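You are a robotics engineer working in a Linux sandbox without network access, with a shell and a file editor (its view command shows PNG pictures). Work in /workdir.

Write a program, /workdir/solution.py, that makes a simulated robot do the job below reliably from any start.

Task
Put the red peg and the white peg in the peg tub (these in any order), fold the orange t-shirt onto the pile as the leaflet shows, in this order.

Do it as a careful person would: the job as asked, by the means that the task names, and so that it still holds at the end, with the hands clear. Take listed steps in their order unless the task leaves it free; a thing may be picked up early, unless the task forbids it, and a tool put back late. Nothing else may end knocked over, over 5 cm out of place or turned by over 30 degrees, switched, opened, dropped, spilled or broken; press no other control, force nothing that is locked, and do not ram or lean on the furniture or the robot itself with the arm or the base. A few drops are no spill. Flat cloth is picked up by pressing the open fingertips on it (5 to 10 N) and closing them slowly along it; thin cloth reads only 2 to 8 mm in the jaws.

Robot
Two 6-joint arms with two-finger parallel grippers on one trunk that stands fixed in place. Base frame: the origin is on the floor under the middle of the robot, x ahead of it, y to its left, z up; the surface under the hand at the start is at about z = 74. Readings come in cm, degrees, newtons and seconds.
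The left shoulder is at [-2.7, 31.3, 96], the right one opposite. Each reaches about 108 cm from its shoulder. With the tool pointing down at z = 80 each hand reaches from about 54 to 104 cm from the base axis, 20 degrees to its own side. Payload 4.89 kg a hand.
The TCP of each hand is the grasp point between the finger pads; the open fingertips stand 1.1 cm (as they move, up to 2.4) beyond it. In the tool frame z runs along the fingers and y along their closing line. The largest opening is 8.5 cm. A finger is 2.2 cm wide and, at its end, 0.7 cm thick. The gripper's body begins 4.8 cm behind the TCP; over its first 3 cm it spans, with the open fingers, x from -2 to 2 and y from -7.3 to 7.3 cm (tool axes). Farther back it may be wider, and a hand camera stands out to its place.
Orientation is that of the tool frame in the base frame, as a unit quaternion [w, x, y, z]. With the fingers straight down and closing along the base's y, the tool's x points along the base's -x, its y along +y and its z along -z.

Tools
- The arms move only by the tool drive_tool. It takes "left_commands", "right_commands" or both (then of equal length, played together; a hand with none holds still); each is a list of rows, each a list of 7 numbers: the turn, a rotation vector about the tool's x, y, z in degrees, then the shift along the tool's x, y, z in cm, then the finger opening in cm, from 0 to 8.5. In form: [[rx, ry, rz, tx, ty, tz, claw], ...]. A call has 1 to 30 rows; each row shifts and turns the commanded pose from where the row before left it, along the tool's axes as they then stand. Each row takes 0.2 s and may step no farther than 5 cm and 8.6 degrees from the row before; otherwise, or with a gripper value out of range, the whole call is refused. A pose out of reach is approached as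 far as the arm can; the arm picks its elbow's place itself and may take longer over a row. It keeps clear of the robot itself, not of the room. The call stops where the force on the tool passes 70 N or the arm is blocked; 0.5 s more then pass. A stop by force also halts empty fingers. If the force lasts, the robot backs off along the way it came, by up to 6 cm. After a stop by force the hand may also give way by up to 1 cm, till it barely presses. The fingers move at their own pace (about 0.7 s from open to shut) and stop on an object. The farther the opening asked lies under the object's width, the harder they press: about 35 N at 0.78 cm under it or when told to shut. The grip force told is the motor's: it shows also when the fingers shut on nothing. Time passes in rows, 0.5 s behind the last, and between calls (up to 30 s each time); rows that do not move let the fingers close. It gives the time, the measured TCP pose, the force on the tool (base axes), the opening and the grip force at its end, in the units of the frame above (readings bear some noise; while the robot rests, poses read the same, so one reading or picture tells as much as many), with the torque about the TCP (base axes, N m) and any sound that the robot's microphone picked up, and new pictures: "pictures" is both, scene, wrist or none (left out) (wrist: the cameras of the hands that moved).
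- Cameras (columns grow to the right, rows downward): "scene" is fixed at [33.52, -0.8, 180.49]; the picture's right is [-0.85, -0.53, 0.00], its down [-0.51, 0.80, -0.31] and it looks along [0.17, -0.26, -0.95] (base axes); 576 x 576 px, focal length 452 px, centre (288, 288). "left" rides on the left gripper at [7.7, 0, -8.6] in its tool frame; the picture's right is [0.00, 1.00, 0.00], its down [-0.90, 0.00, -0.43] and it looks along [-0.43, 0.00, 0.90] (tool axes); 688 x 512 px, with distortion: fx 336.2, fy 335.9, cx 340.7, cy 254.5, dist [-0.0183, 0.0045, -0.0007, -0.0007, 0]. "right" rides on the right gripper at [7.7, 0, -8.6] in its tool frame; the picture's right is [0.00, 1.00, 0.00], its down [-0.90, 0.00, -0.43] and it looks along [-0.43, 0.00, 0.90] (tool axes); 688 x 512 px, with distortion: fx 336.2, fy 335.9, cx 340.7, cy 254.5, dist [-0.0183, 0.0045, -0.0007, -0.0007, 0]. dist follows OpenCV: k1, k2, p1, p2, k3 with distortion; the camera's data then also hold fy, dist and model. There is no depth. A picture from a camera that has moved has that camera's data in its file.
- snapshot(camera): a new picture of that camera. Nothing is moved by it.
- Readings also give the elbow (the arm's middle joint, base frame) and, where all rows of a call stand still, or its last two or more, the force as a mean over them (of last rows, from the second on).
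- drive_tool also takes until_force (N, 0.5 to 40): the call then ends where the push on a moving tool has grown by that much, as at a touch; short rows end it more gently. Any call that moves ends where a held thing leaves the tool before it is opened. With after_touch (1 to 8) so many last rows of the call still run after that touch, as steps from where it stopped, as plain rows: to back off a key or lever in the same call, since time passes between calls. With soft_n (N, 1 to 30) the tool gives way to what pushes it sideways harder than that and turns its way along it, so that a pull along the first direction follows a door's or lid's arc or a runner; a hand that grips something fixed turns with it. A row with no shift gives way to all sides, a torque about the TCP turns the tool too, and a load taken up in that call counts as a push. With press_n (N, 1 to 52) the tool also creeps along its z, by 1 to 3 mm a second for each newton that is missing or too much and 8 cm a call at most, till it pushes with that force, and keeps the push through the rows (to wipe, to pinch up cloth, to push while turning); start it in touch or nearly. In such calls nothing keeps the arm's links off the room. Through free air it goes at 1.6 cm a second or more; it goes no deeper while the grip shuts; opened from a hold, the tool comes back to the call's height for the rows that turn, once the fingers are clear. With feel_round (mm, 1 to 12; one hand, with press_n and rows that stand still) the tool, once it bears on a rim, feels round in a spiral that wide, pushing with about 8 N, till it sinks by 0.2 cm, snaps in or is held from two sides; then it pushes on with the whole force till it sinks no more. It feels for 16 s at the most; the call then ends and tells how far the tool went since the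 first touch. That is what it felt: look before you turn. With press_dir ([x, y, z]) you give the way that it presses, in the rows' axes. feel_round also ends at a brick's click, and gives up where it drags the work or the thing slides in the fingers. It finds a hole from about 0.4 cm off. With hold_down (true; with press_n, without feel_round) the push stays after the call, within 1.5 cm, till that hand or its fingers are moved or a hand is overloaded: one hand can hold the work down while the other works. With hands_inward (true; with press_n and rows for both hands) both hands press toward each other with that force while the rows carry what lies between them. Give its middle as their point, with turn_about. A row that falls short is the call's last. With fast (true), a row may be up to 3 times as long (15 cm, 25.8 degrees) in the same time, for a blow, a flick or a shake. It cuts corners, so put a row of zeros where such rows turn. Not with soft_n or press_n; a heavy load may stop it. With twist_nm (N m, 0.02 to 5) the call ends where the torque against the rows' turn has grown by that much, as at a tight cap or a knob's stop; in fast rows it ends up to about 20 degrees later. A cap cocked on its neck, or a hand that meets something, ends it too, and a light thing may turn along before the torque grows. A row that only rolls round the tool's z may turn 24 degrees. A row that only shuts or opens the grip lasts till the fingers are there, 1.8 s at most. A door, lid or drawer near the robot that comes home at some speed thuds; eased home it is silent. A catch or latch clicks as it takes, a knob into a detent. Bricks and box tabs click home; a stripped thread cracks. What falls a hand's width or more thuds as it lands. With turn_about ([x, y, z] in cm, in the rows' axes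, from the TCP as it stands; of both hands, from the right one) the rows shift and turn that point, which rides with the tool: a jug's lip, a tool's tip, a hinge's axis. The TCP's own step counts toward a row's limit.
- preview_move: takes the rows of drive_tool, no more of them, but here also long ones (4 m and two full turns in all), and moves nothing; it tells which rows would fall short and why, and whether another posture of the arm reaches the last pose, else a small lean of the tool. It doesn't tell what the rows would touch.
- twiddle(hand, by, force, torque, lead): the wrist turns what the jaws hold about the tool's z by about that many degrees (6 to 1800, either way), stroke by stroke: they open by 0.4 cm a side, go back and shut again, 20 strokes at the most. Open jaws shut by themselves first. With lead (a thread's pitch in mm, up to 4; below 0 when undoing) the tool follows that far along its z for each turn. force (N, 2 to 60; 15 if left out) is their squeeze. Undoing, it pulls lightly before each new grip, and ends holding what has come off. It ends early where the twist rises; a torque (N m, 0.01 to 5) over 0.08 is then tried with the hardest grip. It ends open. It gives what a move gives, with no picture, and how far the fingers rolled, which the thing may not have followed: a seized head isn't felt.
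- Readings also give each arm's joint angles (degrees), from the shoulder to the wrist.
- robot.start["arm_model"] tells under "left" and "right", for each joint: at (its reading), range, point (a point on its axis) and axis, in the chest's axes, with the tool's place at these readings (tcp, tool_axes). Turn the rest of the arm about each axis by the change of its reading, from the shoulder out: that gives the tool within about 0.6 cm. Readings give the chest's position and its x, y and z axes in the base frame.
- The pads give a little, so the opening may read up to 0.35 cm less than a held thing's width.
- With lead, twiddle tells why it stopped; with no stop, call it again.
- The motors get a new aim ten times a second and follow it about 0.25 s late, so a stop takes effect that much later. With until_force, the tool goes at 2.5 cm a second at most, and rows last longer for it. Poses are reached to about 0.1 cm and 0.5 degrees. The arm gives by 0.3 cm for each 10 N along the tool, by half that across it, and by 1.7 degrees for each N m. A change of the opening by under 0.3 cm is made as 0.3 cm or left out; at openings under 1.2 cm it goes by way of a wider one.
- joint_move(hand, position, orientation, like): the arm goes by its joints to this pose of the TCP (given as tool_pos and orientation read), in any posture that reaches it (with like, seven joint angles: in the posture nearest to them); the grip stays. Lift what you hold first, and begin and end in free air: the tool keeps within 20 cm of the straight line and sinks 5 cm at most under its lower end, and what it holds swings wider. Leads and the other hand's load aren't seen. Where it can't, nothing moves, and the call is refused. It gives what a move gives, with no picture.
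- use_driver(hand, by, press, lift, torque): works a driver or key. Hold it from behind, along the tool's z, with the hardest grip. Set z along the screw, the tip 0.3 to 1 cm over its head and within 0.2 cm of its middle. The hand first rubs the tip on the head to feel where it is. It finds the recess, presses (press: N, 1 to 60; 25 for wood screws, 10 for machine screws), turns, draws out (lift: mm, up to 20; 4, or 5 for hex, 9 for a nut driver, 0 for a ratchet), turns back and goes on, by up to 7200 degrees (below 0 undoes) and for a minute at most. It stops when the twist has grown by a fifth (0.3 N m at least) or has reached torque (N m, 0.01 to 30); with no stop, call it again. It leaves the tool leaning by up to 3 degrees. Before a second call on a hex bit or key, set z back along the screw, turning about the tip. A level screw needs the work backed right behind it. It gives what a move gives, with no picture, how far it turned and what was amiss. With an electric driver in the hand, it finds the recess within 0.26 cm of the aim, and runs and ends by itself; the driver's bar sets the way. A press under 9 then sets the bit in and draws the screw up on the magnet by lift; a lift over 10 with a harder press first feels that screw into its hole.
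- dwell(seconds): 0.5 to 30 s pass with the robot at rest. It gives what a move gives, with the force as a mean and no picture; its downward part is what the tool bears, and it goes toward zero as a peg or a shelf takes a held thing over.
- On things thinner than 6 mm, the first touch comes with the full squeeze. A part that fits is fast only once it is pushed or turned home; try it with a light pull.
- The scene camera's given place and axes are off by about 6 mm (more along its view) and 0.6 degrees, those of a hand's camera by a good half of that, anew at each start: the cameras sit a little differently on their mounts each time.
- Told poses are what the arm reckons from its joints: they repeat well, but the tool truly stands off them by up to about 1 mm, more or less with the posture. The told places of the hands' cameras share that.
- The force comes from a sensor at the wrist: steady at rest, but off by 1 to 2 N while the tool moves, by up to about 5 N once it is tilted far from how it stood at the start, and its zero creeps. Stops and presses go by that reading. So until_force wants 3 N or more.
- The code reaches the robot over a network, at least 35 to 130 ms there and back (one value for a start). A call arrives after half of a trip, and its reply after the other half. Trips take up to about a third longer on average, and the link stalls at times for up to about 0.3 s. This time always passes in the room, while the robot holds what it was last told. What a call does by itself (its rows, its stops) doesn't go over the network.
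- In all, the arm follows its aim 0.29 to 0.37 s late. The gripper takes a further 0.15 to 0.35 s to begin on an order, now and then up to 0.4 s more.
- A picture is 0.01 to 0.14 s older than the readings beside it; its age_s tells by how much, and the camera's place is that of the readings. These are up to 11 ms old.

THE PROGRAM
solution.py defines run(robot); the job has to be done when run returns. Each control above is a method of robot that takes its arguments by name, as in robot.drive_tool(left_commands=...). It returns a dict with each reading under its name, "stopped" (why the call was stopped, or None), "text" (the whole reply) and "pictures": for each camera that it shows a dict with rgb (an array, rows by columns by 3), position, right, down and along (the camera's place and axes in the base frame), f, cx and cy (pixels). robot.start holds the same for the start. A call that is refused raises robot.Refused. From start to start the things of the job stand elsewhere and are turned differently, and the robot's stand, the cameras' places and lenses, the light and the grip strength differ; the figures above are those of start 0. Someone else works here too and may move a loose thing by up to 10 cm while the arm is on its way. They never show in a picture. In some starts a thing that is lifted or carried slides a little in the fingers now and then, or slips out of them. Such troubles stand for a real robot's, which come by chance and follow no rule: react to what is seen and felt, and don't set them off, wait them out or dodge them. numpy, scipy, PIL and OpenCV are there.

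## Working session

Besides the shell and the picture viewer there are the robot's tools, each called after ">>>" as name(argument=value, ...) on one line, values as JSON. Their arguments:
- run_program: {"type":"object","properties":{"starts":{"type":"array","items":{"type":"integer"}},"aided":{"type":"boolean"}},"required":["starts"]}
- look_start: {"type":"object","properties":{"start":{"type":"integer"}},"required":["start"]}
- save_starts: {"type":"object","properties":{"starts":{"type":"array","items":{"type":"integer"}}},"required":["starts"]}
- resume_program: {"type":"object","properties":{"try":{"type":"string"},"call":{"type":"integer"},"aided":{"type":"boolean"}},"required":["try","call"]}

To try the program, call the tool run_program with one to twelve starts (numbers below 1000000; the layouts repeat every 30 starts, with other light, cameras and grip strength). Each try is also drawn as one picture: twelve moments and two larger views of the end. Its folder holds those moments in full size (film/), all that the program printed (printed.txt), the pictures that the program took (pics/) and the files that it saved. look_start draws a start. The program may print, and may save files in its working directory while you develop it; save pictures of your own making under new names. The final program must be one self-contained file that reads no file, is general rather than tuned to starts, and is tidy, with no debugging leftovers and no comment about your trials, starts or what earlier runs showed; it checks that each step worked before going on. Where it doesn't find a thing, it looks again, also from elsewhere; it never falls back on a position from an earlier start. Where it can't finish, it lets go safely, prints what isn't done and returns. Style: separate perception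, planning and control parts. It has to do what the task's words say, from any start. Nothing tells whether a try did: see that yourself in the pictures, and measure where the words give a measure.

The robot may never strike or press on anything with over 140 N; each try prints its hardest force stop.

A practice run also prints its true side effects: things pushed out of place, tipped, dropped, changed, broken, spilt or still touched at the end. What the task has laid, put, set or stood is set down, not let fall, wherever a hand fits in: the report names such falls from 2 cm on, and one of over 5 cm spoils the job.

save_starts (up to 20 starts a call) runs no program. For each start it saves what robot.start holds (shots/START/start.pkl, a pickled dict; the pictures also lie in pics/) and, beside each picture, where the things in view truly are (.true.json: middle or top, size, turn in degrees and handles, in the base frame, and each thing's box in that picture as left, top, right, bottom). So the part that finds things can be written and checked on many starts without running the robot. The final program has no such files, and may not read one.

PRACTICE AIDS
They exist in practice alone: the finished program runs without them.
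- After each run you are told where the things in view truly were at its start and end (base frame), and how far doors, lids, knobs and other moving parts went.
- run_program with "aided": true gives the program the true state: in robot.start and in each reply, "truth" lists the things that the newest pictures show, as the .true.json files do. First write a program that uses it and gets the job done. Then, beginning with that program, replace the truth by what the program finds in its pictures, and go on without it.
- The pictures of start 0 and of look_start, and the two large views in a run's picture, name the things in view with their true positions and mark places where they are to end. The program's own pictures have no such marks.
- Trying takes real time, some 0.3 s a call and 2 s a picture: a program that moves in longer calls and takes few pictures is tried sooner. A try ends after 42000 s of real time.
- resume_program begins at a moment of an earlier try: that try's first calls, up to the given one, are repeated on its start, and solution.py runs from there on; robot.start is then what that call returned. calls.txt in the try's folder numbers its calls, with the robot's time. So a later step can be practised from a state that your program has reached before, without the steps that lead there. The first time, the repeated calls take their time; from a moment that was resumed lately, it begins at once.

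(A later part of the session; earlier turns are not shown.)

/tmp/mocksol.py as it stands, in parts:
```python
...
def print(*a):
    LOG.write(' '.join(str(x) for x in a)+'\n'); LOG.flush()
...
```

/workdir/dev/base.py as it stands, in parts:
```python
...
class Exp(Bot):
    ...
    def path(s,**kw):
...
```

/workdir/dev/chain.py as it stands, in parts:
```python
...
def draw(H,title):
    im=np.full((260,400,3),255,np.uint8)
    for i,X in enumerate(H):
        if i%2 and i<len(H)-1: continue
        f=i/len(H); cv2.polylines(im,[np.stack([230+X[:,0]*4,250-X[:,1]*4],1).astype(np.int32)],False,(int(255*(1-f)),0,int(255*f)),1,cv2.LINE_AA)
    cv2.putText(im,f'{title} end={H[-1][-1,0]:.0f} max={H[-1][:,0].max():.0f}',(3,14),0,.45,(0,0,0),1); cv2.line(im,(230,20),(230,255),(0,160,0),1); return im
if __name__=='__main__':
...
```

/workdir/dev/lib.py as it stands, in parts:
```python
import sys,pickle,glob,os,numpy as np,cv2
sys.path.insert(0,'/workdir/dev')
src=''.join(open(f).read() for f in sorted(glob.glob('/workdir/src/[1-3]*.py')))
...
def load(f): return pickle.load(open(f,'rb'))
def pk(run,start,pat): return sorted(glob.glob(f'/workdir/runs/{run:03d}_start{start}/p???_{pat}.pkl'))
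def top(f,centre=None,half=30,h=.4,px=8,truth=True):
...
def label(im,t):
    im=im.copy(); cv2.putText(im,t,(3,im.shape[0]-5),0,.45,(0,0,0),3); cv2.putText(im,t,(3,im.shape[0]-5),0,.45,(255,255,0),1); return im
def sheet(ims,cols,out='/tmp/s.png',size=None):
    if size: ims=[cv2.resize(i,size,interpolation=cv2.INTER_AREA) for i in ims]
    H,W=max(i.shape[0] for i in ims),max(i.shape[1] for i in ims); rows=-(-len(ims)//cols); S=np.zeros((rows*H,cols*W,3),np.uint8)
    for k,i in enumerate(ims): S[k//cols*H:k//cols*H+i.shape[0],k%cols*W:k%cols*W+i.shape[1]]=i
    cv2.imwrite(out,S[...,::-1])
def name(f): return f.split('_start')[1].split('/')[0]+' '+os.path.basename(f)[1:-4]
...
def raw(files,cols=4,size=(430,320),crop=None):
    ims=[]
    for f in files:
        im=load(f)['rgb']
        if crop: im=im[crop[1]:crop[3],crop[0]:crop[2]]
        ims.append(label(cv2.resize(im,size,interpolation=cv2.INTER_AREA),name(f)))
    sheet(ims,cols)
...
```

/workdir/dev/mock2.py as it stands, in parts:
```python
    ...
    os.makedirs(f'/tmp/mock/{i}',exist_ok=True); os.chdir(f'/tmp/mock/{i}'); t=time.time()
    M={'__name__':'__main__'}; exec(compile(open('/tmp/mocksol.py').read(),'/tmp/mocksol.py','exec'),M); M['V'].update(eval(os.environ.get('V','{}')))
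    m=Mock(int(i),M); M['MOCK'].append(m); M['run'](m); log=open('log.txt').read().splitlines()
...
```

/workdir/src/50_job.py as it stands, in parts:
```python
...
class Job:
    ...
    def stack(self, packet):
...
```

View /tmp/s.png

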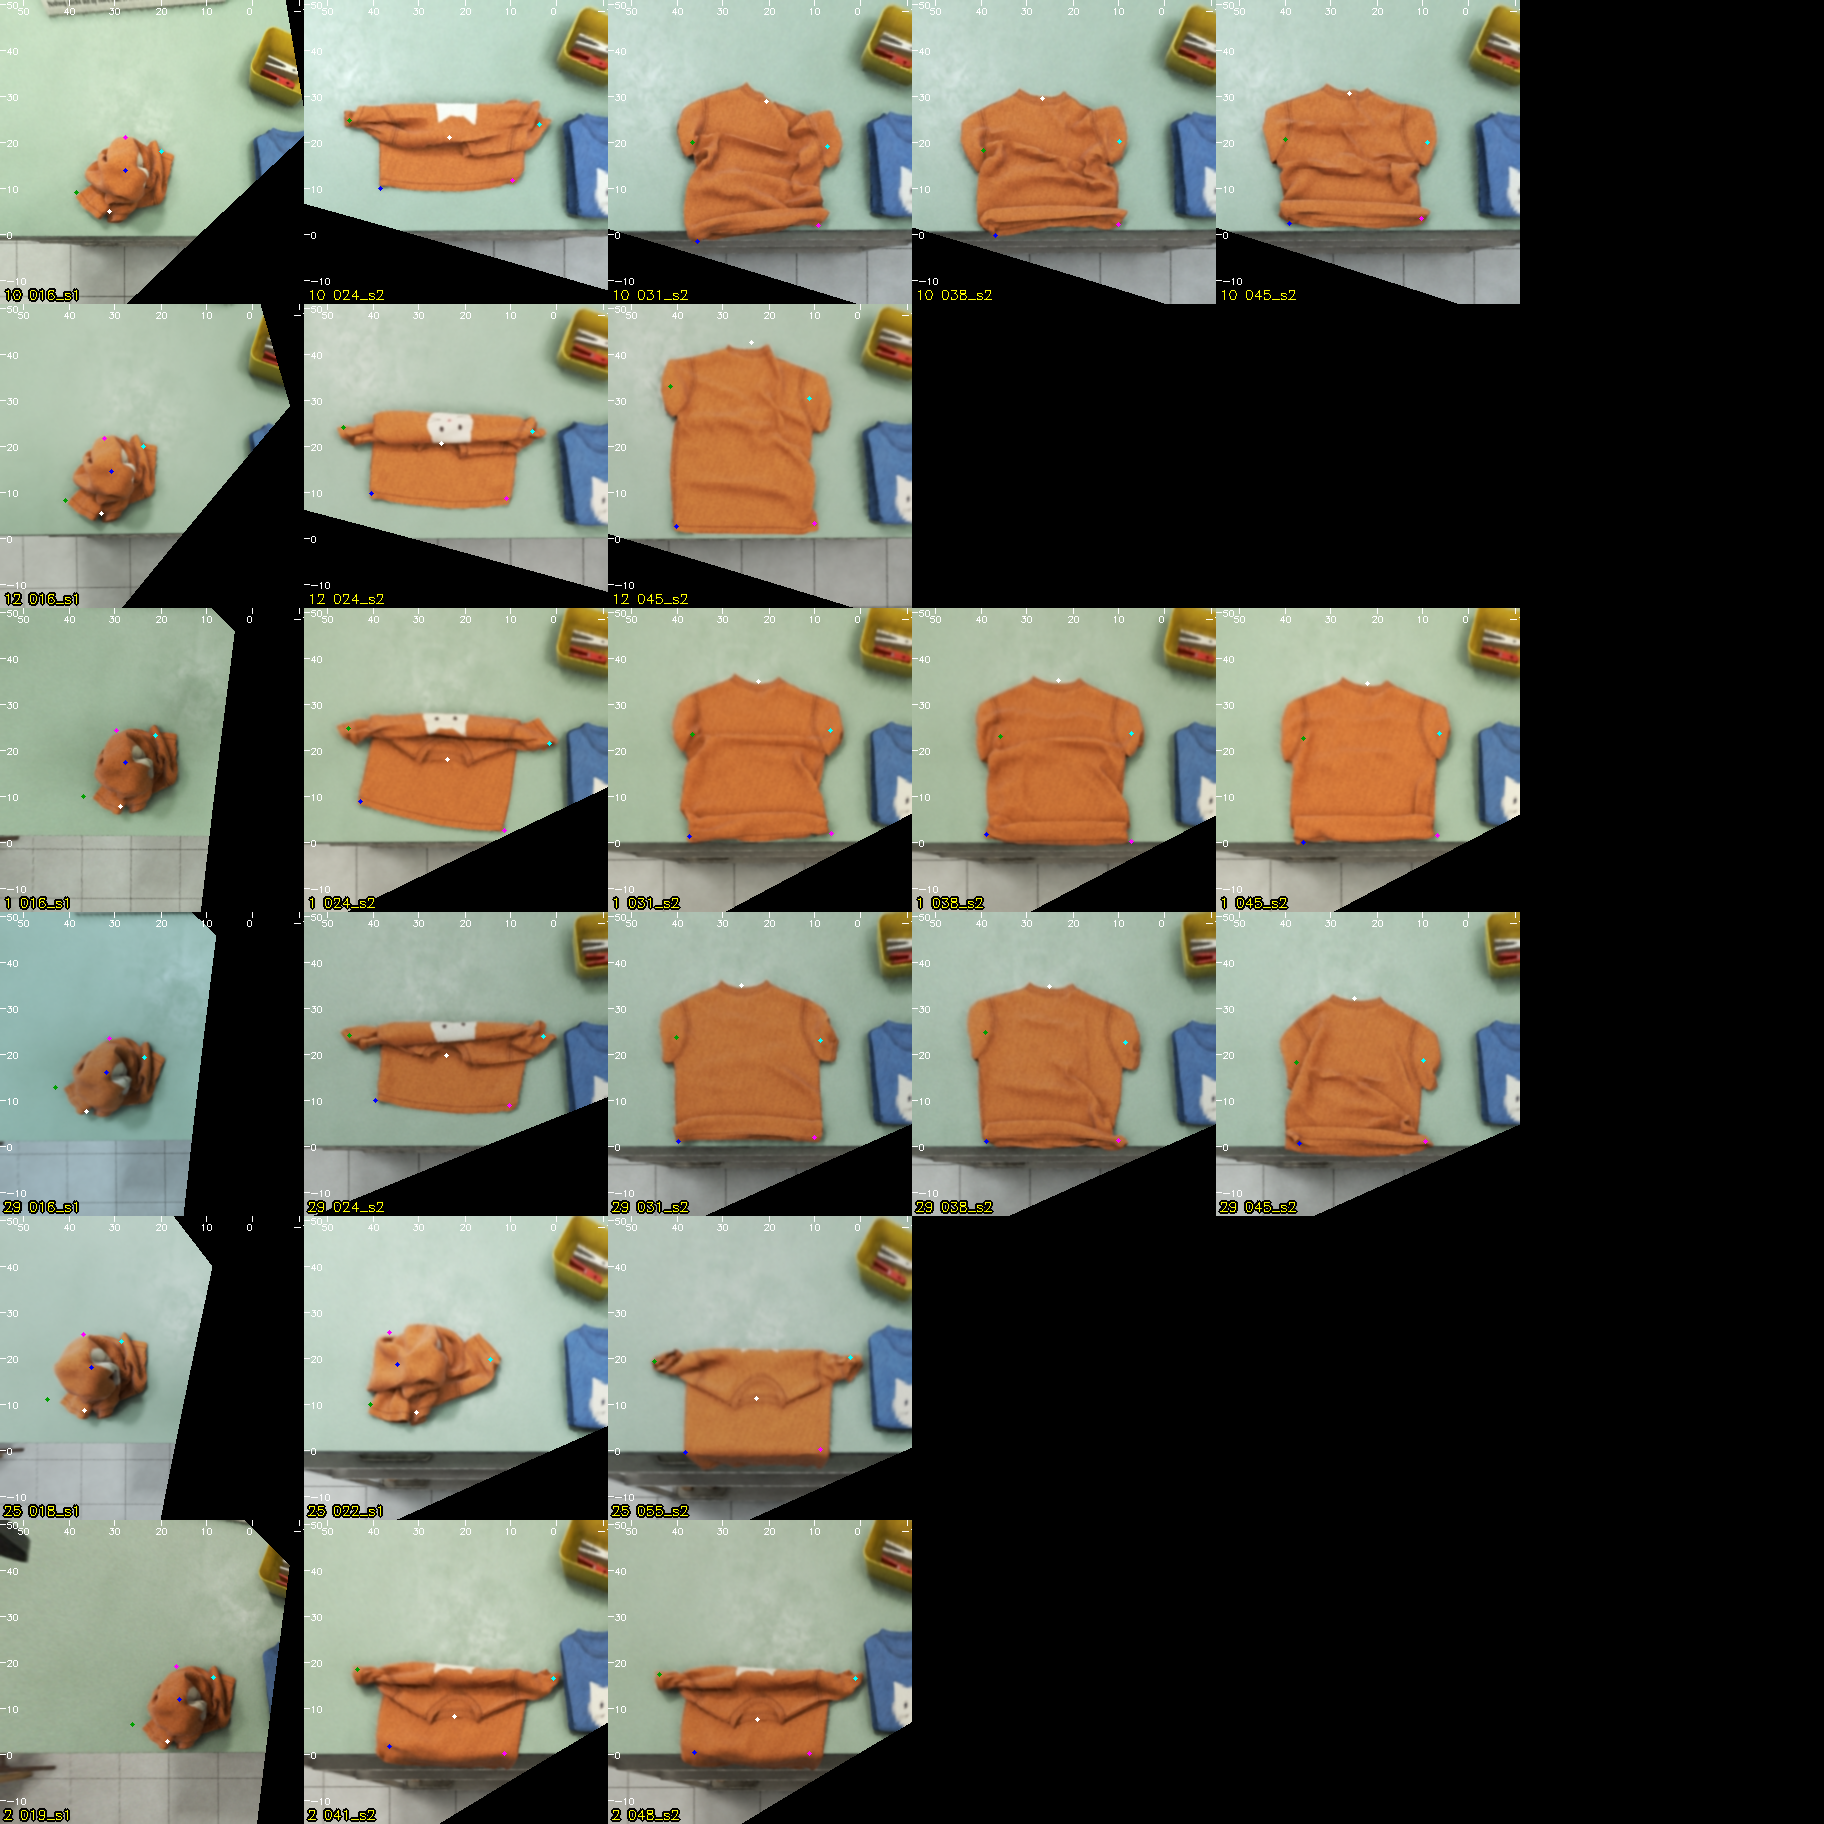

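```bash
cd /workdir; cat > dev/chain2.py <<'E'
import numpy as np, cv2
def sim(P,L=40.,N=16,drag=.02,lin=1.,tau=.08,mu=.5,dt=.004,rowt=.2,tail=.7,hist=False):
    "P: (B,R,2) hand way points, one per row"
    B,R,_=P.shape; l=L/N; X=np.zeros((N+1,B,2)); X[:]=P[:,0]; X[:,:,1]-=l*np.arange(N+1)[:,None]; V=X*0; h=P[:,0].copy(); h1=h.copy(); H=[]
    drag=np.broadcast_to(drag,B)[None,:,None]; lin=np.broadcast_to(lin,B)[None,:,None]; tau=np.broadcast_to(tau,B)[:,None]; rowt=np.broadcast_to(rowt,B)
    m=np.ones(N+1); m[-5:]=1.3; w=1/m; w[0]=0; I=np.arange(B)
    for k in range(int(((R-1)*rowt.max()+tail)/dt)):
        u=np.minimum(k*dt/rowt,R-1-1e-6); i=u.astype(int); f=(u-i)[:,None]; aim=P[I,i]*(1-f)+P[I,i+1]*f
        h1+=(aim-h1)*dt/tau; h+=(h1-h)*dt/tau
        tg=np.gradient(X,axis=0); tg/=np.linalg.norm(tg,axis=2,keepdims=True)+1e-9; n=tg[...,::-1]*[-1,1]; vn=(V*n).sum(2,keepdims=True)
        V=V+dt*(np.array([0,-981.])-lin*V-drag*np.abs(vn)*vn*n)
        Q=X+V*dt; Q[0]=h
        pen=np.clip(-Q[...,1],0,None)*(Q[...,0]>EDGE); Q[...,1]+=pen
        d=np.diff(Q,axis=0); ln=np.linalg.norm(d,axis=2); e=d/ln[...,None]
        dg=np.repeat((w[:-1]+w[1:]+1e-6)[:,None],B,1); c=-(e[:-1]*e[1:]).sum(2)*w[1:-1,None]; r=ln-l
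        for j in range(1,N): q=c[j-1]/dg[j-1]; dg[j]-=q*c[j-1]; r[j]-=q*r[j-1]
        r[-1]/=dg[-1]
        for j in range(N-2,-1,-1): r[j]=(r[j]-c[j]*r[j+1])/dg[j]
        Q[:-1]+=(w[:-1,None]*r)[...,None]*e; Q[1:]-=(w[1:,None]*r)[...,None]*e
        p2=np.clip(-Q[...,1],0,None); Q[...,1]+=p2; pen=(pen+p2)*(Q[...,1]<1e-3); dx=Q[...,0]-X[...,0]; Q[1:,:,0]-=(np.sign(dx)*np.minimum(np.abs(dx),mu*pen))[1:]
        V=(Q-X)/dt; X=Q
        if hist and k%25==0: H.append(X.copy())
    return np.array(H+[X]) if hist else X
EDGE=-1e9
def draw(H,title):
    im=np.full((260,520,3),255,np.uint8)
    for i,X in enumerate(H):
        f=i/len(H); cv2.polylines(im,[np.stack([330+X[:,0]*4,250-X[:,1]*4],1).astype(np.int32)],False,(int(255*(1-f)),0,int(255*f)),1,cv2.LINE_AA)
    cv2.putText(im,f'{title} end={H[-1][-1,0]:.0f} max={H[-1][:,0].max():.0f}',(3,14),0,.45,(0,0,0),1); cv2.line(im,(330,20),(330,255),(0,160,0),1); return im
if __name__=='__main__':
    import itertools
    P=np.array([(-28,44),(-14,44),(0,44),(0,44),(0,44),(0,31),(-5,20),(-11,13),(-11,13),(-11,13),(-11,13),(-12,10),(-13,7),(-14,4),(-15,1.2)],float)
    G=list(itertools.product((.005,.013,.03,.06),(.3,1,2),(.06,.1,.14),(.2,.3)))
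    g=np.array(G); X=sim(np.repeat(P[None],len(G),0),drag=g[:,0],lin=g[:,1],tau=g[:,2],rowt=g[:,3])
    for k in range(0,len(G),6): print(G[k][:2],np.round(X[-1,k:k+6,0],1))
E
time python3 dev/chain2.py; grep -n "fling\|fast" dev/e[1-6].py | head
```

```text
(0.005, 0.3) [ 14.7 -13.7  12.8 -10.4  11.1  -9.6]
(0.005, 1) [14.8 -9.5 12.5 -7.3 11.7 -5.2]
(0.005, 2) [13.2 -5.1 11.3 -3.7  7.8 -2.4]
(0.013, 0.3) [ 14.7 -10.4  13.   -8.7  10.4  -5.2]
(0.013, 1) [14.6 -7.4 13.  -5.4  9.6 -4.1]
(0.013, 2) [11.8 -3.9  9.7 -2.7  5.7 -1.5]
(0.03, 0.3) [13.4 -6.4 11.8 -5.2  9.1 -3.7]
(0.03, 1) [11.1 -4.4  9.9 -4.9  6.3 -1.7]
(0.03, 2) [ 9.8 -1.7  6.4 -0.3  7.6 -0.7]
(0.06, 0.3) [10.2 -3.3  7.1 -1.2  7.9 -0.4]
(0.06, 1) [ 9.7 -0.2  5.1 -0.4  5.4 -0.2]
(0.06, 2) [ 6.  -0.3  6.2 -0.3  4.6  0.3]
dev/e2.py:22:            b.go(**W([(x,130),(x,120),(x,130),(x,120),(x,125)]),step=14,fast=True,label='shake',pictures='both'); b.snap('scene')
dev/e2.py:26:            b.go(**W([(54,124),(68,122),(68,108),(62,95),(54,84),(46,80),(40,78)]),step=14.9,fast=True,label='fling',pictures='both')
dev/e2.py:38:        b.go(left=[([55,10,z],) for z in (128,138,128,138)],step=14,fast=True,label='shake'); b.snap('right','hang2')
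dev/e3.py:1:VAR={4:dict(hem='par',mode='flat'),6:dict(hem='perp',mode='flat'),14:dict(hem='par',mode='flat',shake=1),16:dict(hem='perp',mode='fling',reach=26),
dev/e3.py:2:     17:dict(hem='par',mode='fling',reach=40),19:dict(hem='par',mode='side',keep='right',sy='par'),22:dict(hem='perp',mode='side',keep='right',sy='perp'),
dev/e3.py:37:    if V.get('shake'): b.path(**pair([(30,60),(30,48),(30,60),(30,48)],hw),step=14.9,fast=True,label='shake'); b.snap('scene')
dev/e3.py:38:    if V['mode']=='fling':
dev/e3.py:41:        b.path(**pair([(r-15,46),(r,46),(r-4,33),(r-12,21),(r-20,10),(r-24,3)],hw),step=14.9,turn=25,fast=True,label='fling'); b.snap('scene','flung')
dev/e5.py:98:        if 'shake' in legs: s.h.follow(sh(p.legs['shake'],1.5),fast=True)
dev/e5.py:112:        if V['shake']: s.h.follow(p.legs['shake'],fast=True)
real	0m0.470s
user	0m0.542s
sys	0m0.016s
```

```bash
cd /workdir; cat > /tmp/opt.py <<'E'
import sys; sys.path.insert(0,'/workdir/dev')
from chain2 import *
PAR=np.array([(.006,.4,.06,.2),(.015,.6,.09,.2),(.03,1.,.07,.2),(.01,.6,.08,.225)])
def run(name,R,back,xend,it=22,B=160,STEP=14.3,HMAX=45,seed=0,init=None):
    rng=np.random.default_rng(seed)
    def fix(Z):
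        P=Z.copy(); P[:,0,1]=44; P[:,0,0]=np.clip(P[:,0,0],-back,0)
        for k in range(1,R):
            d=P[:,k]-P[:,k-1]; n=np.linalg.norm(d,axis=1,keepdims=True); P[:,k]=P[:,k-1]+d*np.minimum(1,STEP/(n+1e-9))
            P[:,k,1]=np.clip(P[:,k,1],3,HMAX); P[:,k,0]=np.clip(P[:,k,0],-back,np.clip((44-P[:,k,1])*.15,0,3))
        return P
    def full(P):
        last=P[:,-1]; T=np.linspace(0,1,7)[None,:,None]
        return np.concatenate([P,np.repeat(last[:,None],2,1),last[:,None]*(1-T)+T*np.array([xend,1.2])],1)
    mu=np.array(init,float); sg=np.full_like(mu,5.)
    for i in range(it):
        P=fix(mu+sg*rng.normal(size=(B,R,2))); P[0]=fix(mu[None])[0]; F=full(P); p=np.tile(PAR,(B,1))
        X=sim(np.repeat(F,len(PAR),0),drag=p[:,0],lin=p[:,1],tau=p[:,2],rowt=p[:,3],tail=.3)
        e=X[-1,:,0].reshape(B,-1); s=.5*e.min(1)+.5*e.mean(1)-.004*np.linalg.norm(np.diff(P,2,axis=1),axis=2).sum(1); o=np.argsort(-s)[:B//8]
        mu=P[o].mean(0); sg=.5*sg+.5*(P[o].std(0)+.3)
    P=fix(mu[None]); H=sim(np.repeat(full(P),len(PAR),0),drag=PAR[:,0],lin=PAR[:,1],tau=PAR[:,2],rowt=PAR[:,3],tail=.3,hist=True)
    print(name,np.round(H[-1,-1,:,0],1),np.round(P[0]).astype(int).tolist(),flush=True); return [draw(H[:,:,k],name) for k in (0,2)]
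ims=[]
ims+=run('one28',9,28,-9,init=[(-28,44),(-14,44),(0,44),(0,44),(0,44),(0,31),(-5,20),(-8,13),(-9,8)])
ims+=run('one42',10,42,-9,init=[(-42,44),(-28,44),(-14,44),(0,44),(0,44),(0,44),(0,31),(-5,20),(-8,13),(-9,8)])
ims+=run('pump28',12,28,-9,init=[(0,44),(-14,44),(-28,44),(-28,44),(-14,44),(0,44),(0,44),(0,44),(0,31),(-5,20),(-8,13),(-9,8)])
ims+=run('pump20',12,20,-9,init=[(0,44),(-10,44),(-20,44),(-20,44),(-10,44),(0,44),(0,44),(0,44),(0,31),(-5,20),(-8,13),(-9,8)])
cv2.imwrite('/tmp/s.png',np.vstack([np.hstack(ims[i:i+2]) for i in range(0,len(ims),2)]))
E
time python3 /tmp/opt.py
```

```text
one28 [23.1 20.6 15.8 18.9] [[-27, 44], [-27, 40], [-14, 35], [-1, 32], [-1, 44], [1, 35], [2, 22], [-2, 13], [-4, 14]]
one42 [26.5 21.5 18.2 19.8] [[-14, 44], [-28, 41], [-27, 42], [-14, 36], [-1, 30], [0, 43], [1, 37], [2, 23], [-1, 11], [-2, 11]]
pump28 [30.9 25.7 20.9 24.2] [[-4, 44], [-1, 41], [-12, 35], [-25, 33], [-23, 43], [-12, 36], [1, 31], [0, 44], [1, 31], [2, 18], [1, 8], [-2, 10]]
pump20 [30.7 25.9 20.7 22.9] [[-5, 44], [0, 41], [-10, 36], [-19, 35], [-19, 44], [-10, 36], [2, 31], [0, 44], [1, 31], [3, 18], [0, 7], [-3, 9]]
real	2m14.240s
user	2m12.629s
sys	0m1.671s
```

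View /tmp/s.png

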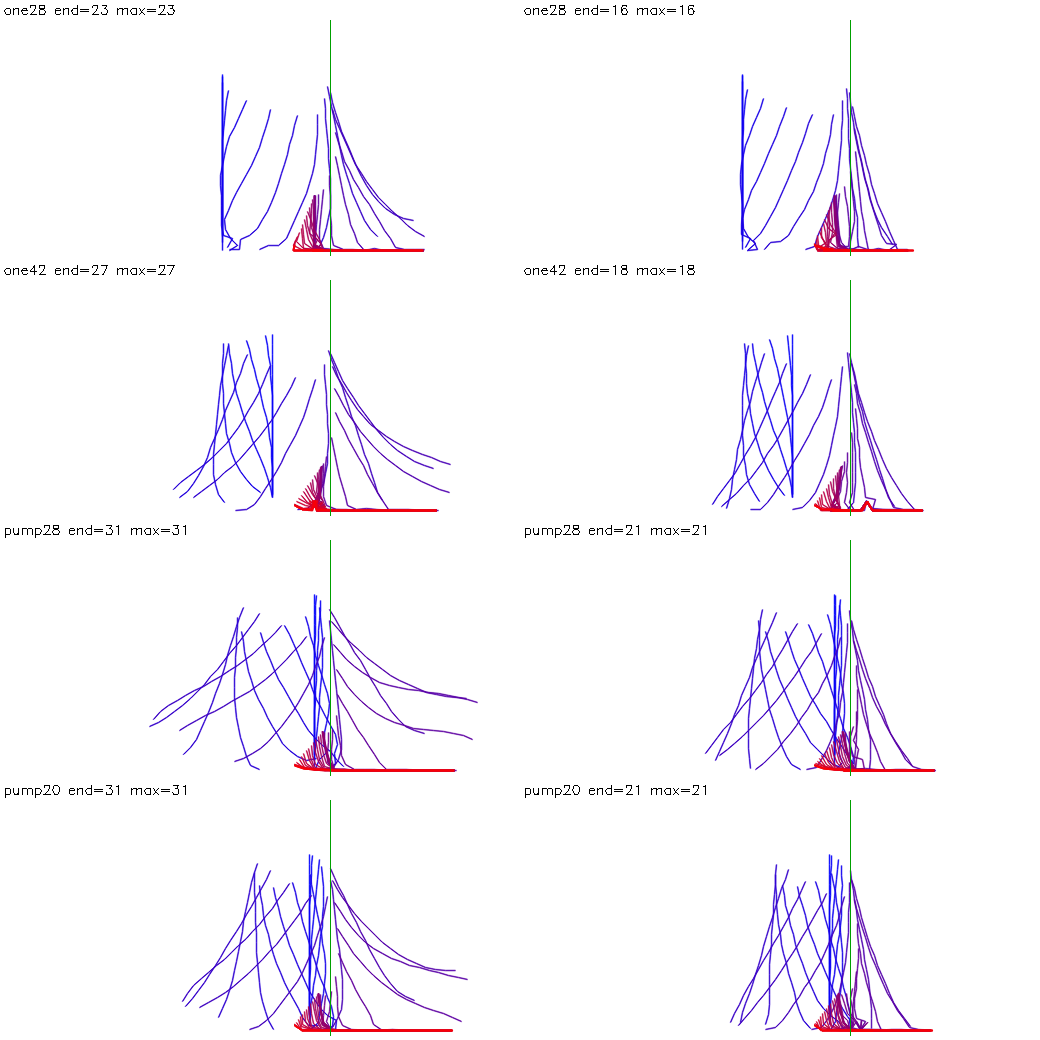

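```bash
cd /workdir; cat > /tmp/ev.py <<'E'
import sys; sys.path.insert(0,'/workdir/dev')
from chain2 import *
PAR=np.array([(.004,.3,.05,.2),(.006,.4,.09,.2),(.015,.6,.07,.2),(.03,1.,.07,.2),(.01,.6,.08,.225),(.01,.6,.08,.25)])
ims=[]
def ev(name,P,xend=-12):
    P=np.array(P,float); assert np.linalg.norm(np.diff(P,axis=0),axis=1).max()<14.9,name
    F=np.vstack([P,P[-1:],P[-1:],np.linspace(P[-1],[xend,1.2],7)])
    H=sim(np.repeat(F[None],len(PAR),0),L=41.5,drag=PAR[:,0],lin=PAR[:,1],tau=PAR[:,2],rowt=PAR[:,3],tail=.3,hist=True)
    print(f'{name:10}',np.round(H[-1,-1,:,0],0),'max',np.round(H[:,:,:,0].max((0,1))),'min',np.round(H[:,:,:,0].min((0,1)))[:2]); ims.append(draw(H[:,:,1],name))
ev('now',[(-28,44),(-14,44),(0,44),(0,44),(0,44),(0,31),(-5,20),(-11,13)])
ev('now-',[(-28,44),(-14,44),(0,44),(0,44),(0,44),(0,30),(0,16),(-3,9)])
ev('now2',[(-28,44),(-14,44),(0,44),(0,44),(0,33),(0,19),(-3,9)])
ev('jerk',[(-26,46),(-13,41),(0,37),(0,47),(0,36),(0,22),(-3,10)])
ev('jerk2',[(-26,46),(-13,40),(0,35),(0,45),(0,35),(0,21),(-3,10)])
ev('flatp',[(0,44),(-12,44),(-24,44),(-24,44),(-12,44),(0,44),(0,44),(0,33),(0,19),(-3,9)])
ev('flatp3',[(0,44),(-14,44),(-28,44),(-28,44),(-14,44),(0,44),(0,44),(0,33),(0,19),(-3,9)])
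ev('arcp',[(0,44),(-12,41),(-24,41),(-24,48),(-12,41),(0,36),(0,45),(0,33),(0,19),(-3,9)])
ev('arcp2',[(0,44),(-12,42),(-24,42),(-24,51),(-12,43),(0,36),(0,44),(0,32),(0,18),(-3,9)])
ev('arcp3',[(0,44),(-12,40),(-24,38),(-24,47),(-12,39),(0,33),(0,43),(0,31),(0,17),(-3,9)])
ev('arc3',[(-10,44),(-24,42),(-24,48),(-12,41),(0,36),(0,45),(0,33),(0,19),(-3,9)])
ev('dbl',[(-24,44),(-12,44),(0,44),(0,44),(-12,44),(-24,44),(-24,48),(-12,41),(0,36),(0,44),(0,32),(0,18),(-3,9)])
cv2.imwrite('/tmp/s.png',np.vstack([np.hstack(ims[i:i+3]) for i in range(0,len(ims),3)]))
E
python3 /tmp/ev.py
```

```text
now        [14. 14. 16. 12.  8.  4.] max [23. 19. 17. 13. 16. 15.] min [-28. -28.]
now-       [18. 16. 16. 12.  9.  3.] max [23. 19. 17. 13. 16. 15.] min [-28. -28.]
now2       [24. 22. 19.  6. 19. 16.] max [26. 22. 19. 12. 19. 17.] min [-28. -28.]
jerk       [25. 21. 21. 14. 18. 14.] max [28. 22. 21. 14. 19. 17.] min [-26. -26.]
jerk2      [26. 22. 21. 12. 19. 15.] max [27. 22. 21. 15. 19. 16.] min [-26. -26.]
flatp      [27. 25. 24.  7. 19. 14.] max [33. 27. 24. 12. 22. 19.] min [-43. -39.]
flatp3     [27. 25. 24.  9. 21. 14.] max [35. 28. 24. 14. 24. 21.] min [-48. -44.]
arcp       [29. 26. 25. 11. 22. 16.] max [37. 29. 26. 16. 24. 20.] min [-45. -41.]
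arcp2      [29. 27. 24.  9. 23. 17.] max [37. 29. 26. 15. 24. 20.] min [-46. -41.]
arcp3      [29. 28. 26. 14. 24. 18.] max [37. 29. 27. 17. 24. 19.] min [-46. -41.]
arc3       [29. 26. 24.  9. 23. 18.] max [34. 27. 25. 15. 24. 22.] min [-39. -35.]
dbl        [29. 27. 26. 10. 22. 15.] max [39. 32. 27. 13. 25. 18.] min [-52. -47.]
```

```bash
cd /workdir; cat > /tmp/a.py <<'E'
from lib import *
ims=[]
for s in (0,4,13,17):
    fs=pk(10,s,'s3_*')
    for f in (fs[0],fs[1]):
        T=load(f)['truth']['orange t-shirt']
        ims.append(label(top(f,centre=(24,25),half=24,h=.5,px=10),name(f)))
    print(s,[name(f) for f in pk(10,s,'s3x*')])
sheet(ims,4)
raw(pk(10,0,'s3x*'),6,size=(320,238)) if 0 else None
E
dev/py /tmp/a.py; for s in 0 13 17 4; do grep "press_n" runs/010_start$s/log.txt | sed 's/F=\[[^]]*\]//g' | cut -c1-170; echo; done
```

```text
0 ['0 033_s3x0_left', '0 034_s3x0_right', '0 035_s3x1_left', '0 036_s3x1_right', '0 037_s3x2_left', '0 038_s3x2_right', '0 041_s3x0_left', '0 042_s3x0_right', '0 043_s3x1_left', '0 044_s3x1_right', '0 045_s3x2_left', '0 046_s3x2_right']
4 ['4 033_s3x0_left', '4 034_s3x0_right', '4 035_s3x1_left', '4 036_s3x1_right', '4 037_s3x2_left', '4 038_s3x2_right', '4 041_s3x0_left', '4 042_s3x0_right', '4 043_s3x1_left', '4 044_s3x1_right', '4 045_s3x2_left', '4 046_s3x2_right']
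13 ['13 033_s3x0_left', '13 034_s3x0_right', '13 035_s3x1_left', '13 036_s3x1_right', '13 037_s3x2_left', '13 038_s3x2_right', '13 041_s3x0_right', '13 042_s3x0_left', '13 043_s3x1_right', '13 044_s3x1_left', '13 045_s3x2_right', '13 046_s3x2_left']
17 ['17 033_s3x0_left', '17 034_s3x0_right', '17 035_s3x1_left', '17 036_s3x1_right', '17 037_s3x2_left', '17 038_s3x2_right', '17 041_s3x0_left', '17 042_s3x1_left', '17 043_s3x2_left', '17 045_s3x0_left', '17 046_s3x1_left', '17 047_s3x2_left', '17 049_s3x0_left', '17 050_s3x1_left', '17 051_s3x2_left']
  t=102.1 real=801 n=5 {'press_n': 7}  l:[6.9, 39.4, 0.3, -61.6, 0.0, -0.2] w=0.52  r:[17.1, 23.0, 0.5, 117.9, -0.1, 0.5] w=0.59 
  t=138.7 real=1749 n=5 {'press_n': 7}  l:[11.3, 40.1, 0.2, -91.3, 0.4, -0.2] w=0.29  r:[10.6, 13.6, 0.3, 88.8, -0.0, -7.9] w=0.23 
  t=170.2 real=2199 n=7 {'press_n': 7}  l:[4.0, 13.0, 0.1, 0.3, -11.9, 4.6] w=0.23  r:[33.8, 10.1, 0.5, 0.6, -0.0, 5.0] w=0.2 
  t=193.8 real=2486 n=7 {'press_n': 7}  l:[3.8, 39.2, 0.2, 0.5, 0.1, -5.2] w=0.29  r:[33.3, 45.4, 0.4, 0.6, 0.1, -5.0] w=0.23 
  t=222.0 real=2798 n=7 {'press_n': 7}  l:[4.2, 34.1, 0.7, -90.3, 4.9, -16.1] w=0.16  r:[3.8, 19.0, 0.6, 89.6, 4.7, -16.1] w=0.23 
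  t=249.6 real=3138 n=2 {'press_n': 4}  l:[33.8, 26.4, 2.7, -85.4, 0.1, -0.1] w=8.51 
  t=255.3 real=3178 n=24 {'press_n': 4}  l:[14.7, 26.4, -1.3, 90.1, -0.2, 0.3] w=8.51 
  t=296.9 real=3411 n=7 {'press_n': 7}  l:[41.4, 35.1, 0.7, -84.6, -5.0, -0.5] w=0.16  r:[41.5, 19.1, 0.7, 95.6, -4.7, -0.7] w=0.0 
  t=337.8 real=3759 n=7 {'press_n': 7}  l:[41.8, 34.0, 0.6, -87.3, -5.1, -0.7] w=0.2  r:[41.4, 19.4, 0.7, 92.1, -4.7, -0.1] w=0.0 

  t=95.3 real=708 n=5 {'press_n': 7}  l:[10.9, 34.5, 0.2, -66.3, 0.5, -0.1] w=0.44  r:[19.6, 17.6, 0.5, 113.2, 0.3, -0.0] w=0.65 
  t=130.3 real=1694 n=5 {'press_n': 7}  l:[12.3, 37.6, 0.2, -91.6, 0.5, -0.0] w=0.41  r:[11.7, 11.5, 0.3, 88.5, 0.4, -0.1] w=0.37 
  t=163.1 real=2188 n=7 {'press_n': 7}  l:[3.8, 9.6, 0.2, -1.8, 0.2, 4.7] w=0.24  r:[29.7, 6.4, 0.4, -2.1, 0.3, 4.9] w=0.31 
  t=190.6 real=2528 n=7 {'press_n': 7}  r:[3.6, 36.6, 0.3, 0.3, 0.4, -4.9] w=0.24  l:[33.3, 38.6, 0.3, 0.8, 8.2, -5.0] w=0.48 
  t=214.5 real=2837 n=7 {'press_n': 7}  l:[3.4, 30.4, 0.5, -91.3, 5.1, -3.7] w=0.17  r:[2.5, 15.9, 0.4, 88.9, 5.4, 3.7] w=0.27 
  t=241.8 real=3189 n=2 {'press_n': 7}  l:[33.0, 22.2, 2.4, -178.7, 16.0, 0.3] w=8.53 
  t=247.4 real=3303 n=24 {'press_n': 7}  l:[15.2, 22.7, -1.3, -0.2, -11.7, -0.1] w=8.57 
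  t=277.4 real=3540 n=7 {'press_n': 7}  l:[39.6, 29.0, 0.5, -42.6, 14.0, -20.1] w=0.31  r:[39.8, 16.5, 0.5, 47.6, 12.7, 21.2] w=0.41 

  t=110.5 real=530 n=5 {'press_n': 7}  l:[14.6, 40.6, 0.2, 97.6, 1.0, -3.5] w=0.48  r:[17.8, 21.6, 0.5, 97.4, 0.2, -0.1] w=0.52 
  t=148.9 real=1421 n=5 {'press_n': 7}  l:[12.5, 39.9, 0.2, 87.2, -0.3, -12.0] w=0.23  r:[11.4, 13.1, 0.3, 87.2, 0.2, -0.0] w=0.4 
  t=191.9 real=2298 n=5 {'press_n': 7}  l:[2.8, 12.2, 0.1, -2.7, -11.4, 5.4] w=0.29  r:[31.8, 7.2, 0.3, -2.5, -3.5, 5.7] w=0.44 
  t=246.6 real=2850 n=5 {'press_n': 7}  l:[3.3, 41.2, 0.1, -2.7, -23.6, -3.9] w=0.23 
  t=267.3 real=3194 n=5 {'press_n': 7}  l:[33.9, 43.8, 0.3, -1.1, -0.0, -4.7] w=0.44 
  t=290.6 real=3647 n=5 {'press_n': 7}  l:[17.3, 36.8, 0.3, -2.1, -4.1, -5.0] w=0.52 
  t=328.4 real=3991 n=5 {'press_n': 7}  l:[1.6, 35.8, 0.3, 43.1, -20.0, -25.5] w=0.33  r:[0.9, 20.0, 0.2, 133.3, -15.2, 24.2] w=0.2 
  t=362.0 real=4371 n=5 {'press_n': 7}  l:[24.0, 35.7, 0.9, -90.2, 4.9, 0.1] w=0.75  r:[23.7, 18.8, 0.8, 90.0, 5.3, 0.2] w=0.68 
  t=411.7 real=5240 n=5 {'press_n': 7}  l:[26.0, 9.9, 0.5, 3.0, -8.2, 5.2] w=0.64  r:[9.1, 9.1, 0.9, 3.0, 7.8, 5.8] w=0.64 

  t=99.2 real=756 n=5 {'press_n': 7}  l:[7.8, 31.7, 0.2, -60.3, -0.2, -0.1] w=0.51  r:[18.4, 16.0, 0.5, 120.1, 0.4, 0.2] w=0.67 
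  t=133.8 real=1616 n=5 {'press_n': 7}  l:[12.3, 37.7, 0.2, -95.0, 0.4, 0.2] w=0.26  r:[10.2, 12.2, 0.3, 85.2, 0.3, -0.2] w=0.32 
  t=170.7 real=2271 n=5 {'press_n': 7}  l:[4.2, 10.3, 0.1, -0.6, 0.1, 5.2] w=0.7  r:[33.0, 6.6, 0.4, -0.8, 0.3, 4.9] w=0.51 
  t=204.8 real=2904 n=5 {'press_n': 7}  l:[4.2, 39.5, 0.1, 0.2, -4.0, -5.5] w=0.29  r:[35.3, 43.5, 0.3, -0.2, 4.2, -4.9] w=0.61 
  t=241.8 real=3497 n=5 {'press_n': 7}  l:[2.6, 33.1, 0.3, -135.9, 3.7, -3.6] w=0.77  r:[3.2, 17.9, 0.3, 134.4, 3.9, 3.6] w=0.38 
  t=308.6 real=4151 n=5 {'press_n': 7}  l:[24.1, 16.6, 0.5, -43.1, -13.6, 20.2] w=0.61  r:[24.0, 32.8, 0.6, -123.0, 19.6, 20.4] w=0.38 
```

View /tmp/s.png

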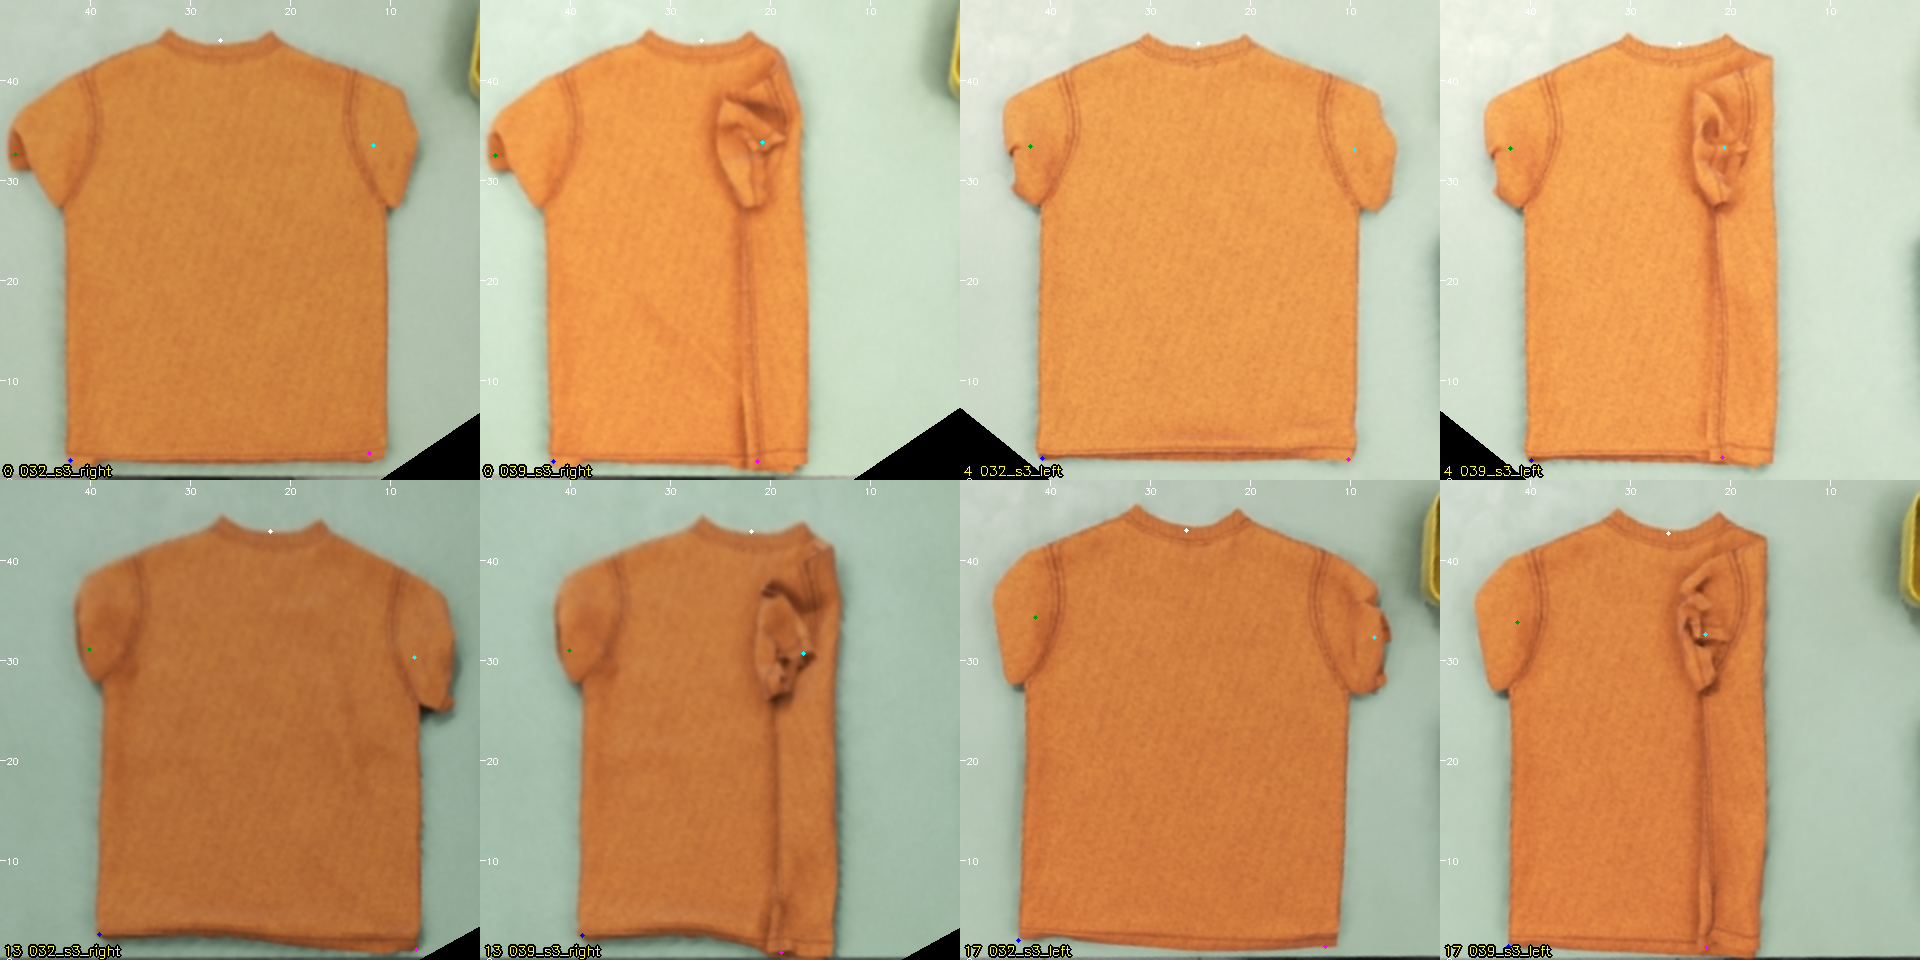

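```bash
cd /workdir; cat > /tmp/a.py <<'E'
from lib import *
fs=[]
for s in (0,13,20,6):
    f=pk(10,s,'s5x[01]*')[:4]+[x for x in pk(10,s,'s5hang*') if 'scene' not in x][:1]+pk(10,s,'s5_*')[-1:]
    fs+=f+f[-1:]*(6-len(f))
raw(fs,6,size=(320,238))
E
dev/py /tmp/a.py; for s in 20 6; do grep "press_n" runs/010_start$s/log.txt | tail -3| sed 's/F=\[[^]]*\]//g' | cut -c1-170; echo; done; for s in 13 20 6; do grep "truth s5hang" runs/010_start$s/log.txt | head -1 | cut -c1-330; done
```

```text
  t=341.7 real=4043 n=2 {'press_n': 4}  l:[34.4, 20.4, 2.6, -186.4, 11.7, -1.0] w=8.53 
  t=347.2 real=4077 n=24 {'press_n': 4}  l:[13.6, 20.5, -1.3, -360.2, -8.1, 0.0] w=8.57 
  t=390.9 real=4372 n=5 {'press_n': 7}  l:[41.6, 26.3, 0.9, -51.9, 3.3, -12.9] w=0.36  r:[38.6, 11.0, 0.5, -141.8, -3.1, 3.8] w=0.21 

  t=332.6 real=3725 n=2 {'press_n': 2.5}  l:[34.3, 22.3, 2.9, -85.9, 0.2, -0.3] w=8.51 
  t=338.2 real=3765 n=24 {'press_n': 2.5}  l:[13.9, 22.3, 1.2, 90.1, -0.2, 0.2] w=8.51 
  t=367.1 real=3955 n=7 {'press_n': 7}  l:[40.5, 28.4, 0.8, -43.9, -0.2, -6.3] w=0.3  r:[39.5, 16.7, 0.7, 46.1, -0.5, 6.3] w=0.15 

   truth s5hang {'centre': [30.3, 20.1, 16.4], 'corners': [[37.4, 27.5, 24.5], [29.3, 30.6, 25.1], [22.8, 10.8, 0.7], [34.5, 12.1, 10.4]], 'top_z': 102.2, 'own_corners': [[31.4, 18.7, 26.3], [23.9, 11.0, 0.4], [27.4, 25.7, 19.6], [31.2, 15.8, 18.9]], 'lies_open': 0.16, 'neck': [36.2, 22.1, 23.4]}
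   truth s5hang {'centre': [32.5, 24.2, 10.8], 'corners': [[44.2, 29.6, 8.8], [29.8, 34.2, 8.6], [28.3, 15.6, 21.4], [30.2, 12.1, 21.2]], 'top_z': 97.6, 'own_corners': [[33.8, 16.2, 22.6], [30.0, 24.2, 21.2], [34.5, 20.0, 10.5], [35.3, 18.4, 1.9]], 'lies_open': 0.14, 'neck': [41.0, 28.5, 13.2]}
   truth s5hang {'centre': [31.7, 25.8, 12.0], 'corners': [[37.3, 17.1, 19.1], [39.0, 34.5, 11.1], [25.0, 33.6, 9.2], [31.1, 15.0, 22.3]], 'top_z': 99.3, 'own_corners': [[35.7, 17.6, 20.9], [31.9, 24.8, 22.4], [29.6, 29.8, 17.2], [35.0, 27.9, 0.3]], 'lies_open': 0.16, 'neck': [37.1, 32.2, 15.8]}
```

View /tmp/s.png

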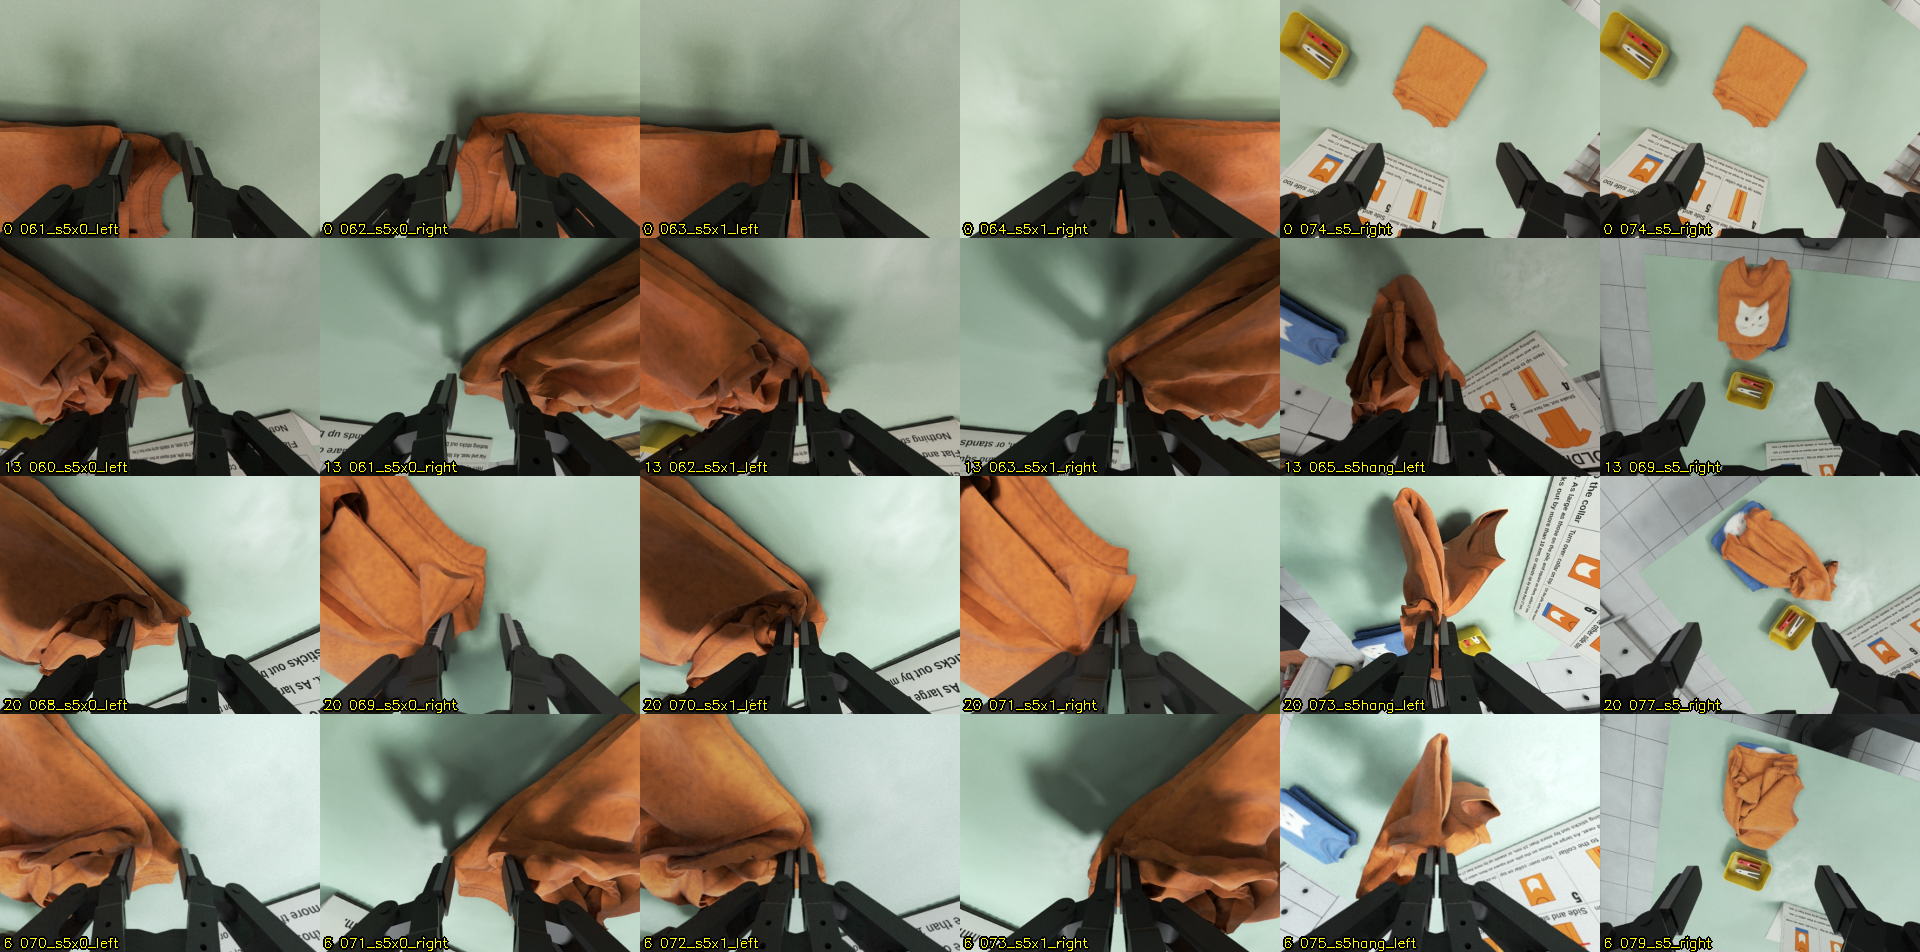

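```bash
cd /workdir; cat > /tmp/a.py <<'E'
from lib import *
f=[x for x in pk(10,20,'s5hang*') if 'scene' not in x]+[x for x in pk(10,17,'s5hang_left')]+pk(10,13,'s5x0_right')
ims=[]
for x in f:
    p=load(x); ims.append(label(p['rgb'],name(x)))
ims.append(cv2.resize(np.rot90(load(f[0])['rgb'][:330,480:],1).copy(),None,fx=2.1,fy=2.1,interpolation=cv2.INTER_CUBIC))
ims.append(cv2.resize(np.rot90(load(f[2])['rgb'][150:,:220],3).copy(),None,fx=1.9,fy=1.9,interpolation=cv2.INTER_CUBIC))
sheet(ims,3)
E
dev/py /tmp/a.py
```

```text
(no output)
```

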